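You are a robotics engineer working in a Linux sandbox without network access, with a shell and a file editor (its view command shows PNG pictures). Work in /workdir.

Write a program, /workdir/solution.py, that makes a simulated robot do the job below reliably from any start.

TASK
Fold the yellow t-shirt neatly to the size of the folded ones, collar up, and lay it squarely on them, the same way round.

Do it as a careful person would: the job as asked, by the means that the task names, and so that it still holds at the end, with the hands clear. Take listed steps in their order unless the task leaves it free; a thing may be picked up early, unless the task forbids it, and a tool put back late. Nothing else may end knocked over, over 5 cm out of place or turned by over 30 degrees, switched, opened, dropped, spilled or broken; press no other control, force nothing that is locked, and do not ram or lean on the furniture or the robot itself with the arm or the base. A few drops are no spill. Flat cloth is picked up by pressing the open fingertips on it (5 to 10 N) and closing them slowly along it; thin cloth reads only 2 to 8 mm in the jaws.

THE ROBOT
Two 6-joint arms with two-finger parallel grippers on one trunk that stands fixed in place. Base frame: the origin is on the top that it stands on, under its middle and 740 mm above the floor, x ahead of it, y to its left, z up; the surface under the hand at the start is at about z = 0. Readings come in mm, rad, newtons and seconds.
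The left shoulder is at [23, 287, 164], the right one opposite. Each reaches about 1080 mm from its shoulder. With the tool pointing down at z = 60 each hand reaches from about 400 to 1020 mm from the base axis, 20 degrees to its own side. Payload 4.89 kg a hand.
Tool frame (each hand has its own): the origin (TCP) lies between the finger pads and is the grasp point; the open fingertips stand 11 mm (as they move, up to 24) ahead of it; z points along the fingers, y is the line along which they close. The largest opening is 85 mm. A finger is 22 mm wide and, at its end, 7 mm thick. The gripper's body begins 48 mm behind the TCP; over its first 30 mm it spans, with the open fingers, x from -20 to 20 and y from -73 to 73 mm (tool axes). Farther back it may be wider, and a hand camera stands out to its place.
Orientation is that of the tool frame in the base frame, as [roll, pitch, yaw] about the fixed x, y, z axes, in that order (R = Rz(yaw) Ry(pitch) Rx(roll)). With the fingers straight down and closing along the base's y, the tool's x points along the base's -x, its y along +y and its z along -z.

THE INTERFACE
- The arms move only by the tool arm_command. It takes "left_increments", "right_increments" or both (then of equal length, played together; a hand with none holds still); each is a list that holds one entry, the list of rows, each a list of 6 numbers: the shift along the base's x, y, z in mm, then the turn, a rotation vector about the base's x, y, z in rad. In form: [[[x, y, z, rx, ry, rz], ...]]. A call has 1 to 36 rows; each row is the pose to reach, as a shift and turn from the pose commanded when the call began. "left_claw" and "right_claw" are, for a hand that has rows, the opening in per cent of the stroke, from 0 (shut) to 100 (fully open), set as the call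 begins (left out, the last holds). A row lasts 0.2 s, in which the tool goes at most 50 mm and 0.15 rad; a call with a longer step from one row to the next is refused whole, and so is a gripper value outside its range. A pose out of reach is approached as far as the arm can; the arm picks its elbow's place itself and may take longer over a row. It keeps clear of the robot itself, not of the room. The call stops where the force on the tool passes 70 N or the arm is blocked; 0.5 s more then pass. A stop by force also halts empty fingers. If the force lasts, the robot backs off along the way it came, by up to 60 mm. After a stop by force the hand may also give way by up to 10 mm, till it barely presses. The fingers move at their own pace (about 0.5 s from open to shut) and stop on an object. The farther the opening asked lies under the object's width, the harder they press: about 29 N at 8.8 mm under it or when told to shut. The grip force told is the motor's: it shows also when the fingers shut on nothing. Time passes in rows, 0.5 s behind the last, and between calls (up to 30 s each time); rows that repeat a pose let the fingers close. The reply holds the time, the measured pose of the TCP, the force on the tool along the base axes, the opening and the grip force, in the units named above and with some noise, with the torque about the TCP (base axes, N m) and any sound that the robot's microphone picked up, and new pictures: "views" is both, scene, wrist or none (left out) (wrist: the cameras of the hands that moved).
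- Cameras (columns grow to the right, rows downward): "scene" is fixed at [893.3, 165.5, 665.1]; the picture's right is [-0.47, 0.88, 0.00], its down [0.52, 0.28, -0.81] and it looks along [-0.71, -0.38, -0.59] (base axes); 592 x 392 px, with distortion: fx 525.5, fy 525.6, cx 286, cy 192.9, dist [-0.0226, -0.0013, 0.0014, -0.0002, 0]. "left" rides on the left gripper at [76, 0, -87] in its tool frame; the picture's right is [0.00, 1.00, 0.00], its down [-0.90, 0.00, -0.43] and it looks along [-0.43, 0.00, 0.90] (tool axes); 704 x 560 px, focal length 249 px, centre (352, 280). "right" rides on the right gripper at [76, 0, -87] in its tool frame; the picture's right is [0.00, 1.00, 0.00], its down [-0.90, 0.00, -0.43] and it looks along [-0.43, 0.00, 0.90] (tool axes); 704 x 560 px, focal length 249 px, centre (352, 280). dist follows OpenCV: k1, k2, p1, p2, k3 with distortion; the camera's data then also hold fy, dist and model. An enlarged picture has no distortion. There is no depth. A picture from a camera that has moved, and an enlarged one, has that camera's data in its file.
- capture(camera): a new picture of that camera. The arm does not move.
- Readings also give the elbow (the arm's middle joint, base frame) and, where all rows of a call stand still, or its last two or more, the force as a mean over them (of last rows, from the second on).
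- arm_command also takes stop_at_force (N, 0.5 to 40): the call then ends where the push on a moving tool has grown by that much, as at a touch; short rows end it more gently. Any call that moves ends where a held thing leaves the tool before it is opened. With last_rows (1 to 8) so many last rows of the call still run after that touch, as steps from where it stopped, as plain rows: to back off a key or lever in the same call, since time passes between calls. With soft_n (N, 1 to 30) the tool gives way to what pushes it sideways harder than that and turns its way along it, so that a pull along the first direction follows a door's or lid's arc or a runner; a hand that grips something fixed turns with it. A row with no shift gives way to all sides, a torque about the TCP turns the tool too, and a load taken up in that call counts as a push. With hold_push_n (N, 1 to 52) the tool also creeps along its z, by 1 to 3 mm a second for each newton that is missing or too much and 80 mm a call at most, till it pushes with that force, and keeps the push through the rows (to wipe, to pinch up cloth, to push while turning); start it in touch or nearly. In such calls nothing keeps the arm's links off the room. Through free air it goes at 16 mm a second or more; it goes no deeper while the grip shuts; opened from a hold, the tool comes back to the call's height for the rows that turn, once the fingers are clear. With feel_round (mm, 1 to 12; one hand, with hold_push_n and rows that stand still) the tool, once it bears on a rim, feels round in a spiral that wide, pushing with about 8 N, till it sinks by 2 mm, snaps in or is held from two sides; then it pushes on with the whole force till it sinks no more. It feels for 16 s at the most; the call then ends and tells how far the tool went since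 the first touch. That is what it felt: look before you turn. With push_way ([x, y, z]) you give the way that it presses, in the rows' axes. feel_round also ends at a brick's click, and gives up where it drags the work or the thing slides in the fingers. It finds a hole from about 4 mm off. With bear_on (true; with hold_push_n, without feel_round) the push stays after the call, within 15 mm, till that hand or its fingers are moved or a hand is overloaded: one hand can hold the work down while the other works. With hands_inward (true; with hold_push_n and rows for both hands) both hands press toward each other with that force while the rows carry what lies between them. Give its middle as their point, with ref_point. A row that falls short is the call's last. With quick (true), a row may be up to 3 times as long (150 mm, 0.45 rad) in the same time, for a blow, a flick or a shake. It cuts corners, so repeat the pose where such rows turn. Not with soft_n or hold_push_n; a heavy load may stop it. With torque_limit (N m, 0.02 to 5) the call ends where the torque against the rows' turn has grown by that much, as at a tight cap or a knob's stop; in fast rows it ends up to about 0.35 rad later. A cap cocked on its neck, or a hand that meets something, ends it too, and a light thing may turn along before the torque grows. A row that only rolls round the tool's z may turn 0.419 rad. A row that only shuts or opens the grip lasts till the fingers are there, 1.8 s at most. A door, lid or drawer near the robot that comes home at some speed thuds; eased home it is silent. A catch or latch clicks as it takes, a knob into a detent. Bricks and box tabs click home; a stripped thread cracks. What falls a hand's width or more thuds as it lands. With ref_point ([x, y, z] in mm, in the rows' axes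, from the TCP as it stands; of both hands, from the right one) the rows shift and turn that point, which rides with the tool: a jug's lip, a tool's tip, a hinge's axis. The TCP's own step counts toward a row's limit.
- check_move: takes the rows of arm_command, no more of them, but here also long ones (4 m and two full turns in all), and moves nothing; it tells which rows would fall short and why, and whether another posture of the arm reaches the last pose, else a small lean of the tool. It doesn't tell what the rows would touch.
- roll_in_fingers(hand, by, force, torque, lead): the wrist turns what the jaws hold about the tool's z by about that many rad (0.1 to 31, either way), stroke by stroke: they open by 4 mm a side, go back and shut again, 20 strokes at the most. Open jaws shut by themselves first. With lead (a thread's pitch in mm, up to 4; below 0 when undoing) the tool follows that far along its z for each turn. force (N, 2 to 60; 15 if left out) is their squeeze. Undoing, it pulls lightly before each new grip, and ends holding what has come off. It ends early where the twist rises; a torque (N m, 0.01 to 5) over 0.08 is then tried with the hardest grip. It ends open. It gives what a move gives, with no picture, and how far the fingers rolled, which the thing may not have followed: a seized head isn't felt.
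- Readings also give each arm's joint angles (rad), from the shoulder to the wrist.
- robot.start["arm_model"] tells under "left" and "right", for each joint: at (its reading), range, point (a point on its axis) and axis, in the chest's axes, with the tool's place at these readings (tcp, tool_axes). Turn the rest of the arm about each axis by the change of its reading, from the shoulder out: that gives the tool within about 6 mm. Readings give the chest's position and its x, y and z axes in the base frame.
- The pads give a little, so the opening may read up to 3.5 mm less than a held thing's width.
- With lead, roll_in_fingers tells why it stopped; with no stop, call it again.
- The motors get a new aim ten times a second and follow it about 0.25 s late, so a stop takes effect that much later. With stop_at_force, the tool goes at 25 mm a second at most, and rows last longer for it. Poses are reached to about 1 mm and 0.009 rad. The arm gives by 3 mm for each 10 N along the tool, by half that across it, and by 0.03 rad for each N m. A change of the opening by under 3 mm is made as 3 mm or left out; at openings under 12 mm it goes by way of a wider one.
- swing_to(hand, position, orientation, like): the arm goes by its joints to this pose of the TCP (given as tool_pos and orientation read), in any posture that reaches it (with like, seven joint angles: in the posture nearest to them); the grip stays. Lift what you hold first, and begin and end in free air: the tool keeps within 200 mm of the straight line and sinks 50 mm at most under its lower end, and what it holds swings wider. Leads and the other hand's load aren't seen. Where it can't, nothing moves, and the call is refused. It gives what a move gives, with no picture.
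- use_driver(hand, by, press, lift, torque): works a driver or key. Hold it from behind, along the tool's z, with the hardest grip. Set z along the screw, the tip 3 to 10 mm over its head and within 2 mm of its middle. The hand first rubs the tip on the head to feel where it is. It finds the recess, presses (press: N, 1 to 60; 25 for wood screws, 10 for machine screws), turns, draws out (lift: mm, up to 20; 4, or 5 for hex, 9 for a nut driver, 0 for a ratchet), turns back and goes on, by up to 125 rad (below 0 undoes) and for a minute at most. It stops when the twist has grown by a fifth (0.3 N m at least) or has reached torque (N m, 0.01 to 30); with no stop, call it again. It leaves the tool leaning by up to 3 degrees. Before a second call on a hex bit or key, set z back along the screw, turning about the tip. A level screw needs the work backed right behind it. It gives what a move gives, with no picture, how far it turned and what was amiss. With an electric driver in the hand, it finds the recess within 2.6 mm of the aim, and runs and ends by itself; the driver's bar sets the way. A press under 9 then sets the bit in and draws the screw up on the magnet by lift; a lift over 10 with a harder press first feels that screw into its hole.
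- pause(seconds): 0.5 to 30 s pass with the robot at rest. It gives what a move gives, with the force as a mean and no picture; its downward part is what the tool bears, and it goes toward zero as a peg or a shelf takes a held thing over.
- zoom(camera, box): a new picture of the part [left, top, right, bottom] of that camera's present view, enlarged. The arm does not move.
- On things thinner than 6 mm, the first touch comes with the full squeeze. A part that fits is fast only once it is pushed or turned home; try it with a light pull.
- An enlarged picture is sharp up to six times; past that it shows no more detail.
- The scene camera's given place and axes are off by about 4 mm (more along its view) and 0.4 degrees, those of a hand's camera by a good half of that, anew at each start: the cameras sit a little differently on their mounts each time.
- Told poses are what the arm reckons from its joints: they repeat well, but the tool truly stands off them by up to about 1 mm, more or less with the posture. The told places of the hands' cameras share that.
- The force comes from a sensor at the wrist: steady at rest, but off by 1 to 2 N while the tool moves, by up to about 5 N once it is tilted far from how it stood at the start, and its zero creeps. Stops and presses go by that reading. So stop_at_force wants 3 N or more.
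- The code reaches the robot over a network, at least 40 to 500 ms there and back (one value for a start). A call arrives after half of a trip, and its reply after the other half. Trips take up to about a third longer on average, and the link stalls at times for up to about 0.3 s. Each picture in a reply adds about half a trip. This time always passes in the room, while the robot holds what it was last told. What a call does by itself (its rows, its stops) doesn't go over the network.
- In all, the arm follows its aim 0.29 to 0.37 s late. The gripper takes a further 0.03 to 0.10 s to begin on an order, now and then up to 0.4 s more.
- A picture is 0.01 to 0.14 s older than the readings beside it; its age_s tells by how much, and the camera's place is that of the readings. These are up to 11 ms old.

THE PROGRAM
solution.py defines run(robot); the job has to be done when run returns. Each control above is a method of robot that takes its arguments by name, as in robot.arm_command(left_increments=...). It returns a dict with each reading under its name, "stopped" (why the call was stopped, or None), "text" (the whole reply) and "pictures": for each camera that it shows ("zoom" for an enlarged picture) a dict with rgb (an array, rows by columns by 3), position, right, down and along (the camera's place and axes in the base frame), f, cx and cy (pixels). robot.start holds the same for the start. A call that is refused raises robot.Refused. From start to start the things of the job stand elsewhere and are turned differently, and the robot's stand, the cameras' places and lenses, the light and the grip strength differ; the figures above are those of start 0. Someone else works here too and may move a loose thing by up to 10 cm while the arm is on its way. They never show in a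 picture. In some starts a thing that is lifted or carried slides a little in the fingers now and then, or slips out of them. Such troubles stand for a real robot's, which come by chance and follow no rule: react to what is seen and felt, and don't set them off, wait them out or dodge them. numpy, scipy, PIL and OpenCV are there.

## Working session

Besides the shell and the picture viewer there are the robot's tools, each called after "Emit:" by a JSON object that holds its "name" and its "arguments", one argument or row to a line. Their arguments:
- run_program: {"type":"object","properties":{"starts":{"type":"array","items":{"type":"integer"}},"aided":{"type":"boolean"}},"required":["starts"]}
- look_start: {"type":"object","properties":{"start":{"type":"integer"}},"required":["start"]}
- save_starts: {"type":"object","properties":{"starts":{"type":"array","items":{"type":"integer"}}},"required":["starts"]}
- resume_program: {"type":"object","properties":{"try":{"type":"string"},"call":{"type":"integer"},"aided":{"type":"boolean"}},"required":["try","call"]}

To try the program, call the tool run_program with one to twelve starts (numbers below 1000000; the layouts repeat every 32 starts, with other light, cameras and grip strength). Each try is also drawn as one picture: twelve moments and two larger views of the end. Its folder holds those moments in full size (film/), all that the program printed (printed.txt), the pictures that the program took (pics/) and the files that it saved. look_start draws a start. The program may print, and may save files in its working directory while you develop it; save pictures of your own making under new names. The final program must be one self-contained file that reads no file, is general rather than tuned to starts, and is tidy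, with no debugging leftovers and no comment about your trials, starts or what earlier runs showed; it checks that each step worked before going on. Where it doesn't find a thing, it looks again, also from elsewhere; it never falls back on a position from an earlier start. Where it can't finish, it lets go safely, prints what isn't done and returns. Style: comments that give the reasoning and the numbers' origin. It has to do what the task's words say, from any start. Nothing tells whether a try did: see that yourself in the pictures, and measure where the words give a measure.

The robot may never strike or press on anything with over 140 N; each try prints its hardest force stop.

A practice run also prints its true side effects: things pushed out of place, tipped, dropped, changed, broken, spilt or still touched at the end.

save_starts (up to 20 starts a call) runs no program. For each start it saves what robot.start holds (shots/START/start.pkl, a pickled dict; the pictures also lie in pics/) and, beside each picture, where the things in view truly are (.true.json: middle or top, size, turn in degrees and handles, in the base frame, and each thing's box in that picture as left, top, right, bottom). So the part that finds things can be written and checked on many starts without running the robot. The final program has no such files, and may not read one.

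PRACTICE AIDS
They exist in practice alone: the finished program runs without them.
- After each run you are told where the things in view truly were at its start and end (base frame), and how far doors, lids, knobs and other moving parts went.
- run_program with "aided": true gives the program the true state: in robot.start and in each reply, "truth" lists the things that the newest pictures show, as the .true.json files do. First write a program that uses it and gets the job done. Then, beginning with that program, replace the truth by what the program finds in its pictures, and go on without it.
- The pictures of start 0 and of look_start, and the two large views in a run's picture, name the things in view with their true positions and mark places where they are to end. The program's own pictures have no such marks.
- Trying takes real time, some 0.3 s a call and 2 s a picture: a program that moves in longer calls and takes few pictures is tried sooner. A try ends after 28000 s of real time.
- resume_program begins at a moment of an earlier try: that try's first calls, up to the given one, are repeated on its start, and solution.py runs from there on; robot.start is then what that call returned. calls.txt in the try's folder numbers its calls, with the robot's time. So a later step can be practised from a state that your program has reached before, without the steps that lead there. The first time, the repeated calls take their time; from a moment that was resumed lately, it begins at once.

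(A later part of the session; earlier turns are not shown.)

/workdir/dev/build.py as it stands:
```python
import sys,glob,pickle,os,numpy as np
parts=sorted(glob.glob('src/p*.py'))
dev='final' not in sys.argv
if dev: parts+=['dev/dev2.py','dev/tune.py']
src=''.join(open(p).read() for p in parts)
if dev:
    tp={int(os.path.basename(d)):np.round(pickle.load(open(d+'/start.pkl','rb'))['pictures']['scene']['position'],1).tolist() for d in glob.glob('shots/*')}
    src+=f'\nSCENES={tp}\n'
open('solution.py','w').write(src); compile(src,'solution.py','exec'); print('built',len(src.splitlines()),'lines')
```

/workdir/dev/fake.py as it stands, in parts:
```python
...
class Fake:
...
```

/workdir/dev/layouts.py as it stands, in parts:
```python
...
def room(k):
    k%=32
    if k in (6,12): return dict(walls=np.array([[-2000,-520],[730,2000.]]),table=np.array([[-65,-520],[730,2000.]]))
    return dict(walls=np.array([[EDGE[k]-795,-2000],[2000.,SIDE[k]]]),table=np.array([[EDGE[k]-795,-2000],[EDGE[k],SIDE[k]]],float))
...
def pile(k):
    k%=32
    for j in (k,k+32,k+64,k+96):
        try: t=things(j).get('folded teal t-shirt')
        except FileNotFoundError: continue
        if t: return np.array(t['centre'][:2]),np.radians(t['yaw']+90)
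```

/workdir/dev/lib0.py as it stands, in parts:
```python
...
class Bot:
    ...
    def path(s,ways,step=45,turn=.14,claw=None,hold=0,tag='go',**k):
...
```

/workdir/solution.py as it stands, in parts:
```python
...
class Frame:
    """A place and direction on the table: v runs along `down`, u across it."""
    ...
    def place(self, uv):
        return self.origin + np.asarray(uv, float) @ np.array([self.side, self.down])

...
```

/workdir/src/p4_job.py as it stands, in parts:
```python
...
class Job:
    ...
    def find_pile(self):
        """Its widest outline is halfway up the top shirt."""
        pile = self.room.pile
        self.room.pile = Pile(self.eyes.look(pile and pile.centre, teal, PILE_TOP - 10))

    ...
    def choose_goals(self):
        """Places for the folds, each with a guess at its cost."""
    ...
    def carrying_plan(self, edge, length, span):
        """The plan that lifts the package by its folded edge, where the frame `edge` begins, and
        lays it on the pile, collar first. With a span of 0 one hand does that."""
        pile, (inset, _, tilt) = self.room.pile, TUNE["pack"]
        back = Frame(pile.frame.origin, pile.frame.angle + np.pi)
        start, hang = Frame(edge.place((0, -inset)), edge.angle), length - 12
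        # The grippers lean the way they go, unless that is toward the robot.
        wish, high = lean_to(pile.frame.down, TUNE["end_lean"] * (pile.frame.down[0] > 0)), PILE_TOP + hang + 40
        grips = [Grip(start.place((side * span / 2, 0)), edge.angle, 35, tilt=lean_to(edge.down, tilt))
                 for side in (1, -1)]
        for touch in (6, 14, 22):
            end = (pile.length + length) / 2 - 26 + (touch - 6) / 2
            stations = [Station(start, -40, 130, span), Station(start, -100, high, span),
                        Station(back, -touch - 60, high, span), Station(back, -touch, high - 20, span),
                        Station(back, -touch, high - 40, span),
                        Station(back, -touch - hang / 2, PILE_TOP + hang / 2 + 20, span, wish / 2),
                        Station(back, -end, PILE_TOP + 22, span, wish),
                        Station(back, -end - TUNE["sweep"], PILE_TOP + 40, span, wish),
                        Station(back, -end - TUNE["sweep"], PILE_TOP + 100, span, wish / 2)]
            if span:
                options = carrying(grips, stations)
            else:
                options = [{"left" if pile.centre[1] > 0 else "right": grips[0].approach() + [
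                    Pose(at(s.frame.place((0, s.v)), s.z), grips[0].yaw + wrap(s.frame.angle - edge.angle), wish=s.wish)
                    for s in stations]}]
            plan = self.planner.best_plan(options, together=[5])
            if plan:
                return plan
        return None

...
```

Emit:
{"name": "run_program", "arguments": {
  "starts": [20,23,7,8,2,16,4,9,15,26,17,6]
}}

```text
start 20: the program ran to its end; ended at 232 s after 76 calls; force stops 0; side effects: none; picture: runs/024_start20/film.png
truly, at the start (base frame, mm): yellow t-shirt middle [195.0, 136.0, 26.0], its own corners (two of the hem, then the upper outer ends) [[176.0, 136.0, 1.0], [230.0, 95.0, 1.0], [263.0, 70.0, 5.0], [106.0, 179.0, 1.0]], the middle of its top edge [239.0, 29.0, 1.0], 24% lying open; folded teal t-shirt middle [244.0, 601.0, 31.0], turned 94.0 degrees; folded blue t-shirt middle [232.0, 595.0, 10.0], turned 91.0 degrees
truly, at the end (base frame, mm): yellow t-shirt middle [233.0, 599.0, 62.0], its own corners (two of the hem, then the upper outer ends) [[211.0, 567.0, 43.0], [189.0, 624.0, 45.0], [179.0, 655.0, 45.0], [162.0, 607.0, 45.0]], the middle of its top edge [157.0, 614.0, 43.0], 25% lying open

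start 23: the program ran to its end; ended at 259 s after 78 calls; force stops 0; side effects: none; picture: runs/024_start23/film.png
truly, at the start (base frame, mm): yellow t-shirt middle [283.0, 368.0, 26.0], its own corners (two of the hem, then the upper outer ends) [[266.0, 377.0, 1.0], [293.0, 315.0, 1.0], [309.0, 277.0, 5.0], [227.0, 450.0, 1.0]], the middle of its top edge [268.0, 254.0, 1.0], 24% lying open; folded teal t-shirt middle [238.0, 646.0, 31.0], turned 61.0 degrees; folded blue t-shirt middle [230.0, 643.0, 10.0], turned 59.0 degrees
truly, at the end (base frame, mm): yellow t-shirt middle [243.0, 654.0, 61.0], its own corners (two of the hem, then the upper outer ends) [[211.0, 684.0, 43.0], [199.0, 688.0, 46.0], [255.0, 717.0, 58.0], [139.0, 623.0, 43.0]], the middle of its top edge [168.0, 706.0, 43.0], 25% lying open

start 7: the program ran to its end; ended at 200 s after 76 calls; force stops 0; side effects: none; picture: runs/024_start7/film.png
truly, at the start (base frame, mm): yellow t-shirt middle [360.0, -27.0, 26.0], its own corners (two of the hem, then the upper outer ends) [[342.0, -25.0, 1.0], [388.0, -73.0, 1.0], [417.0, -103.0, 5.0], [279.0, 30.0, 1.0]], the middle of its top edge [386.0, -139.0, 1.0], 24% lying open; folded teal t-shirt middle [412.0, 228.0, 31.0], turned 98.0 degrees; folded blue t-shirt middle [400.0, 218.0, 10.0], turned 96.0 degrees
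truly, at the end (base frame, mm): yellow t-shirt middle [431.0, 237.0, 58.0], its own corners (two of the hem, then the upper outer ends) [[400.0, 169.0, 50.0], [370.0, 289.0, 47.0], [390.0, 291.0, 58.0], [390.0, 195.0, 44.0]], the middle of its top edge [294.0, 242.0, 42.0], 29% lying open

start 8: the program ran to its end; ended at 207 s after 77 calls; force stops 0; side effects: none; picture: runs/024_start8/film.png
truly, at the start (base frame, mm): yellow t-shirt middle [299.0, -2.0, 26.0], its own corners (two of the hem, then the upper outer ends) [[282.0, 4.0, 1.0], [317.0, -53.0, 1.0], [339.0, -89.0, 5.0], [232.0, 70.0, 1.0]], the middle of its top edge [302.0, -117.0, 1.0], 24% lying open; folded teal t-shirt middle [287.0, 251.0, 31.0], turned 85.0 degrees; folded blue t-shirt middle [278.0, 253.0, 10.0], turned 82.0 degrees
truly, at the end (base frame, mm): yellow t-shirt middle [300.0, 262.0, 57.0], its own corners (two of the hem, then the upper outer ends) [[232.0, 197.0, 47.0], [233.0, 309.0, 46.0], [290.0, 287.0, 61.0], [241.0, 309.0, 61.0]], the middle of its top edge [173.0, 283.0, 41.0], 29% lying open

start 2: the program ran to its end; ended at 202 s after 76 calls; force stops 0; side effects: none; picture: runs/024_start2/film.png
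truly, at the start (base frame, mm): yellow t-shirt middle [324.0, 113.0, 26.0], its own corners (two of the hem, then the upper outer ends) [[308.0, 123.0, 1.0], [331.0, 60.0, 1.0], [345.0, 20.0, 5.0], [273.0, 198.0, 1.0]], the middle of its top edge [303.0, 0.0, 1.0], 24% lying open; folded teal t-shirt middle [298.0, 342.0, 31.0], turned 60.0 degrees; folded blue t-shirt middle [290.0, 339.0, 10.0], turned 57.0 degrees
truly, at the end (base frame, mm): yellow t-shirt middle [306.0, 340.0, 56.0], its own corners (two of the hem, then the upper outer ends) [[220.0, 298.0, 46.0], [271.0, 396.0, 49.0], [308.0, 405.0, 59.0], [268.0, 326.0, 59.0]], the middle of its top edge [205.0, 419.0, 32.0], 30% lying open

start 16: the program ran to its end; ended at 251 s after 77 calls; force stops 0; side effects: none; picture: runs/024_start16/film.png
truly, at the start (base frame, mm): yellow t-shirt middle [277.0, 262.0, 26.0], its own corners (two of the hem, then the upper outer ends) [[263.0, 275.0, 1.0], [272.0, 208.0, 1.0], [278.0, 167.0, 5.0], [245.0, 355.0, 1.0]], the middle of its top edge [232.0, 156.0, 1.0], 24% lying open; folded teal t-shirt middle [313.0, 523.0, 31.0], turned 61.0 degrees; folded blue t-shirt middle [304.0, 520.0, 10.0], turned 58.0 degrees
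truly, at the end (base frame, mm): yellow t-shirt middle [331.0, 518.0, 56.0], its own corners (two of the hem, then the upper outer ends) [[269.0, 489.0, 44.0], [301.0, 599.0, 48.0], [339.0, 574.0, 51.0], [273.0, 488.0, 48.0]], the middle of its top edge [224.0, 606.0, 37.0], 30% lying open

start 4: the program ran to its end; ended at 224 s after 76 calls; force stops 0; side effects: none; picture: runs/024_start4/film.png
truly, at the start (base frame, mm): yellow t-shirt middle [236.0, -14.0, 26.0], its own corners (two of the hem, then the upper outer ends) [[217.0, -10.0, 1.0], [259.0, -62.0, 1.0], [286.0, -95.0, 5.0], [160.0, 49.0, 1.0]], the middle of its top edge [252.0, -128.0, 1.0], 24% lying open
truly, at the end (base frame, mm): yellow t-shirt middle [298.0, 356.0, 59.0], its own corners (two of the hem, then the upper outer ends) [[238.0, 326.0, 44.0], [236.0, 409.0, 47.0], [281.0, 427.0, 67.0], [270.0, 337.0, 54.0]], the middle of its top edge [182.0, 406.0, 44.0], 27% lying open

start 9: the program ran to its end; ended at 220 s after 76 calls; force stops 0; side effects: none; picture: runs/024_start9/film.png
truly, at the start (base frame, mm): yellow t-shirt middle [309.0, -103.0, 26.0], its own corners (two of the hem, then the upper outer ends) [[291.0, -100.0, 1.0], [334.0, -151.0, 1.0], [361.0, -183.0, 5.0], [232.0, -42.0, 1.0]], the middle of its top edge [329.0, -217.0, 1.0], 24% lying open
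truly, at the end (base frame, mm): yellow t-shirt middle [291.0, 304.0, 55.0], its own corners (two of the hem, then the upper outer ends) [[296.0, 242.0, 47.0], [228.0, 350.0, 46.0], [229.0, 349.0, 53.0], [270.0, 298.0, 48.0]], the middle of its top edge [152.0, 265.0, 40.0], 31% lying open

start 15: the program ran to its end; ended at 251 s after 77 calls; force stops 0; side effects: none; picture: runs/024_start15/film.png
truly, at the start (base frame, mm): yellow t-shirt middle [370.0, -73.0, 26.0], its own corners (two of the hem, then the upper outer ends) [[353.0, -66.0, 1.0], [385.0, -124.0, 1.0], [406.0, -161.0, 5.0], [306.0, 3.0, 1.0]], the middle of its top edge [367.0, -188.0, 1.0], 24% lying open; folded teal t-shirt middle [300.0, 351.0, 31.0], turned 101.0 degrees; folded blue t-shirt middle [290.0, 339.0, 10.0], turned 98.0 degrees
truly, at the end (base frame, mm): yellow t-shirt middle [321.0, 356.0, 58.0], its own corners (two of the hem, then the upper outer ends) [[303.0, 303.0, 45.0], [248.0, 402.0, 46.0], [261.0, 432.0, 53.0], [279.0, 348.0, 45.0]], the middle of its top edge [194.0, 338.0, 43.0], 30% lying open

start 26: the program ran to its end; ended at 204 s after 77 calls; force stops 0; side effects: none; picture: runs/024_start26/film.png
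truly, at the start (base frame, mm): yellow t-shirt middle [318.0, -45.0, 26.0], its own corners (two of the hem, then the upper outer ends) [[303.0, -33.0, 1.0], [316.0, -99.0, 1.0], [324.0, -140.0, 5.0], [280.0, 46.0, 1.0]], the middle of its top edge [279.0, -154.0, 1.0], 24% lying open; folded teal t-shirt middle [282.0, 238.0, 31.0], turned 67.0 degrees; folded blue t-shirt middle [273.0, 233.0, 10.0], turned 65.0 degrees
truly, at the end (base frame, mm): yellow t-shirt middle [300.0, 242.0, 57.0], its own corners (two of the hem, then the upper outer ends) [[240.0, 181.0, 52.0], [264.0, 301.0, 45.0], [290.0, 302.0, 56.0], [279.0, 234.0, 46.0]], the middle of its top edge [180.0, 303.0, 37.0], 32% lying open

start 17: the program ran to its end; ended at 206 s after 76 calls; force stops 0; side effects: none; picture: runs/024_start17/film.png
truly, at the start (base frame, mm): yellow t-shirt middle [350.0, -7.0, 26.0], its own corners (two of the hem, then the upper outer ends) [[336.0, 6.0, 1.0], [344.0, -61.0, 1.0], [350.0, -102.0, 5.0], [319.0, 86.0, 1.0]], the middle of its top edge [304.0, -113.0, 1.0], 24% lying open; folded teal t-shirt middle [281.0, 324.0, 31.0], turned 102.0 degrees; folded blue t-shirt middle [271.0, 312.0, 10.0], turned 100.0 degrees
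truly, at the end (base frame, mm): yellow t-shirt middle [294.0, 344.0, 60.0], its own corners (two of the hem, then the upper outer ends) [[248.0, 274.0, 55.0], [218.0, 392.0, 47.0], [234.0, 412.0, 57.0], [235.0, 346.0, 45.0]], the middle of its top edge [166.0, 342.0, 43.0], 28% lying open

start 6: the program ran to its end; ended at 233 s after 76 calls; force stops 0; side effects: none; picture: runs/024_start6/film.png
truly, at the start (base frame, mm): yellow t-shirt middle [217.0, 48.0, 26.0], its own corners (two of the hem, then the upper outer ends) [[232.0, 36.0, 1.0], [219.0, 102.0, 1.0], [211.0, 143.0, 5.0], [255.0, -43.0, 1.0]], the middle of its top edge [256.0, 157.0, 1.0], 24% lying open; folded teal t-shirt middle [256.0, -247.0, 31.0], turned -121.0 degrees; folded blue t-shirt middle [264.0, -244.0, 10.0], turned -123.0 degrees
truly, at the end (base frame, mm): yellow t-shirt middle [232.0, -244.0, 57.0], its own corners (two of the hem, then the upper outer ends) [[297.0, -242.0, 46.0], [247.0, -347.0, 51.0], [223.0, -355.0, 45.0], [282.0, -217.0, 68.0]], the middle of its top edge [338.0, -316.0, 43.0], 30% lying open
```

```bash
cd /workdir; for k in 7 8 2 16 9 15 26 17 6 4 20 23; do L=runs/024_start$k/log.txt; echo "$k: $(grep -c '^@ spread' $L) $(grep '^@ \(strip\|package\|result\|trouble\)' $L | sed 's/ cpu.*//;s/@ //;s/print.*//' | tr -d ' ' | tr '\n' ' ' | sed 's/striplength=//;s/widths=//;s/packageends=//;s/resultoff=/R/')"; done; python3 dev/res.py 024 7,8,2,16,9,15,26,17,6,4,20,23
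```

```text
7: 3 419.5[[-83,83],[-85,81],[-86,85],[-88,88]] [226,222]length=223.5u=[[-88,87],[-86,93],[-83,93]] R[-1,-11,11,11]u=[[-76,105],[-90,102],[-93,92]]fill=90.1 
8: 3 422.3[[-82,82],[-82,80],[-84,85],[-88,87]] [234,227]length=221.6u=[[-84,90],[-86,92],[-89,91]] R[4,-13,9,6]u=[[-82,99],[-89,102],[-84,96]]fill=93.2 
2: 3 419.9[[-82,82],[-81,80],[-84,84],[-85,86]] [237,233]length=226.4u=[[-87,83],[-87,87],[-87,85]] R[-6,-13,4,1]u=[[-88,97],[-99,95],[-87,91]]fill=91.7 
16: 3 417.2[[-86,87],[-84,83],[-87,85],[-83,82]] [234,228]length=228.7u=[[-89,86],[-88,94],[-87,91]] R[-1,-11,12,13]u=[[-81,101],[-93,105],[-93,96]]fill=90.5 
9: 3 414.4[[-85,86],[-79,84],[-80,79],[-76,76]] [236,231]length=232.6u=[[-94,83],[-90,83],[-88,81]] R[7,-15,34,12]u=[[-65,127],[-79,119],[-85,92]]fill=83.2 
15: 3 420.4[[-91,91],[-85,89],[-83,89],[-75,78]] [226,228]length=223.6u=[[-91,89],[-90,90],[-85,91]] R[-9,-8,17,5]u=[[-101,108],[-100,102],[-95,87]]fill=89.5 
26: 3 422.0[[-95,96],[-94,92],[-94,93],[-88,87]] [226,213]length=232.1u=[[-95,99],[-103,91],[-108,81]] R[-4,-9,18,11]u=[[-93,111],[-96,111],[-88,107]]fill=93.2 
17: 3 421.7[[-85,85],[-84,83],[-83,86],[-78,80]] [219,220]length=225.6u=[[-91,85],[-87,95],[-81,98]] R[6,-10,34,3]u=[[-67,126],[-80,119],[-85,97]]fill=83.4 
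6: 3 424.8[[-80,80],[-80,80],[-84,84],[-83,81]] [227,229]length=220.1u=[[-84,84],[-85,86],[-85,89]] R[3,-4,28,9]u=[[-72,115],[-86,118],[-90,94]]fill=86.3 
4: 3 416.7[[-85,85],[-83,83],[-81,85],[-77,79]] [224,224]length=223.6u=[[-97,73],[-96,78],[-95,80]] R[7,-6,6,7]u=[[-81,99],[-83,96],[-85,91]]fill=93.1 
20: 3 418.1[[-89,88],[-86,86],[-86,90],[-85,87]] [231,229]length=224.6u=[[-91,88],[-90,95],[-89,97]] R[2,-21,2,0]u=[[-91,96],[-83,93],[-66,58]]fill=81.9 
23: 3 423.0[[-89,89],[-85,87],[-85,90],[-86,86]] [223,225]length=222.8u=[[-91,89],[-89,93],[-88,94]] R[-1,-17,0,4]u=[[-93,87],[-80,93],[-51,94]]fill=83.6 
```

View /workdir/tmp/a.png

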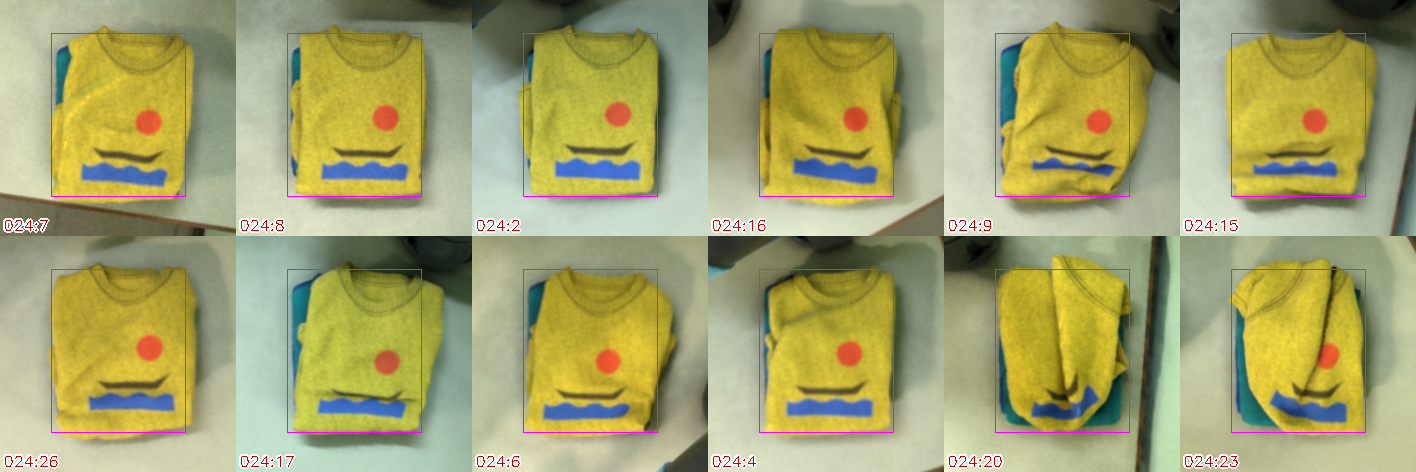

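```bash
cd /workdir; mkdir -p src_024 && cp src/*.py src_024/; sed -i 's/for touch in (6, 14, 22):/for touch in (12, 22):/; s/(touch - 6) \/ 2/(touch - 12) \/ 2/' src/p4_job.py; cat > dev/tune.py <<'E'
TUNE=dict(spreads=5,twist=1.0,side_lean=15,shoulder=150,end_lean=35,widths=(90,85,81,85),fold=215,pack=(12,50,0),margin=30,two=True,sweep=14,pace=30,rest=8,landing=26)
VARS={}
E
python3 dev/build.py; cat > dev/shift.py <<'E'
import sys,os,time; sys.path.insert(0,'/workdir/dev')
import numpy as np, fake
src=open('/workdir/solution.py').read(); os.chdir('/workdir/tmp')
for k in sys.argv[1:]:
    g={}; exec(compile(src,'solution.py','exec'),g); Frame=g['Frame']; g['TUNE']['two']=False
    j=g['Job'](fake.Fake(int(k),g)); j.find_pile(); j.choose_goals(); pile=j.room.pile; F=pile.frame; c0=pile.centre; j.two_handed=True
    goals=[f for c,f in j.goals if abs(g['wrap'](f.angle-F.angle-np.pi))<np.radians(115)][:2]; row=[]
    for d in (0,30,60,90,120):
        pile.frame=Frame(F.place((0,d)),F.angle); pile.centre=c0+d*F.down; r=[]
        for f in goals:
            p=j.carrying_plan(Frame(f.place((0,215)),f.angle),215,145); r.append(f'{p.cost:.1f}' if p else 'X')
        row.append(f'{d}:'+'/'.join(r))
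        if 'X' not in r and max(map(float,r))<0.9: break
    print(k,np.round(c0),[round(np.degrees(f.angle)) for f in goals],*row,flush=True)
E
export OMP_NUM_THREADS=1; (timeout 560 python3 dev/shift.py 20 3 4 21 5 12 > tmp/c0.txt & timeout 560 python3 dev/shift.py 23 14 11 16 6 17 9 > tmp/c1.txt; wait); cat tmp/c0.txt tmp/c1.txt
```

```text
built 1443 lines
20 [244. 601.] [90, 270] 0:2.2/X 30:1.7/2.0 60:1.4/2.0 90:1.0/1.4 120:1.0/1.3
3 [273. 549.] [105, 105] 0:1.2/1.2 30:0.9/0.9 60:0.8/0.8
4 [283. 356.] [105, 255] 0:0.7/1.1 30:0.6/1.0 60:1.0/0.6 90:0.6/0.4
21 [317. 385.] [180, 90] 0:1.1/1.1 30:0.9/0.9 60:0.7/0.9 90:0.8/0.9 120:0.8/0.9
5 [284. 553.] [105, 105] 0:0.7/0.9 30:1.0/0.9 60:0.9/0.9 90:0.9/0.9 120:1.0/1.0
12 [ 229. -243.] [0, 0] 0:1.9/1.9 30:X/X 60:X/X 90:X/X 120:X/X
23 [238. 646.] [105, 105] 0:X/X 30:X/X 60:X/X 90:1.4/1.4 120:0.9/0.9
14 [306. 479.] [90, 270] 0:1.3/0.8 30:0.6/0.8
11 [303. 441.] [105, 105] 0:1.1/1.1 30:1.1/1.2 60:0.9/1.0 90:0.9/1.0 120:0.9/0.9
16 [313. 523.] [105, 105] 0:1.1/1.1 30:0.6/0.5
6 [ 256. -247.] [0, 0] 0:1.2/1.4 30:1.3/1.4 60:1.1/1.1 90:1.5/1.5 120:1.3/1.3
17 [280. 324.] [105, 90] 0:0.9/1.0 30:0.7/0.7
9 [276. 277.] [105, 300] 0:0.9/X 30:0.7/X 60:0.7/X 90:0.7/X 120:0.8/X
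```

```bash
cd /workdir; python3 dev/stage.py 024 7,8,2,16,9,15,26,17,6,4 strip,package w=300 half=235 ar=50 cols=10; for k in 7 8 2 16 9 15 26 17 6 4; do L=runs/024_start$k/log.txt; echo "$k $(grep '^@ plan' $L | tail -1 | sed 's/ cpu.*//;s/@ plan//;s/end=.*lean/lean/' | tr -d ' ') $(grep -A3 "'claw': 0" $L | tail -4 | sed -E 's/.*\| l (\[[^]]*\]) F(\[[^]]*\]) (o[0-9.]*) \| r (\[[^]]*\]) F(\[[^]]*\]) (o[0-9.]*).*/\3\6/' | sed -n '1p;4p' | tr '\n' ' ')"; done
```

```text
7 gap=19.0cost=0.3yaw=[[-137,-82],[43,98]]lean=[[0,16],[-2,17]] o7.7o7.7 o7.2o6.4 
8 gap=12.0cost=1.1yaw=[[-5,85],[-5,85]]lean=[[1,17],[8,14]] o7.6o7.6 o6.9o6.4 
2 gap=21.7cost=0.7yaw=[[-31,-119],[149,61]]lean=[[25,43],[9,15]] o8.0o7.3 o6.6o6.3 
16 gap=17.0cost=1.1yaw=[[-15,-119],[165,61]]lean=[[9,15],[16,28]] o7.2o7.5 o6.8o7.2 
9 gap=16.7cost=1.1yaw=[[13,-65],[13,-65]]lean=[[21,12],[40,0]] o6.5o7.6 o5.5o6.8 
15 gap=16.9cost=1.0yaw=[[15,100],[15,100]]lean=[[31,54],[20,-35]] o7.3o7.6 o6.3o6.9 
26 gap=15.1cost=0.8yaw=[[-140,-112],[40,68]]lean=[[7,16],[7,16]] o6.8o7.5 o6.1o6.8 
17 gap=20.3cost=0.9yaw=[[-3,-78],[177,102]]lean=[[21,12],[12,21]] o6.8o8.1 o6.5o7.3 
6 gap=19.0cost=1.1yaw=[[-91,-121],[89,59]]lean=[[-35,-20],[-31,54]] o7.3o7.3 o6.9o6.3 
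4 gap=10.5cost=1.6yaw=[[-31,-108],[-31,-108]]lean=[[6,17],[16,28]] o6.7o7.6 o6.7o6.7 
```

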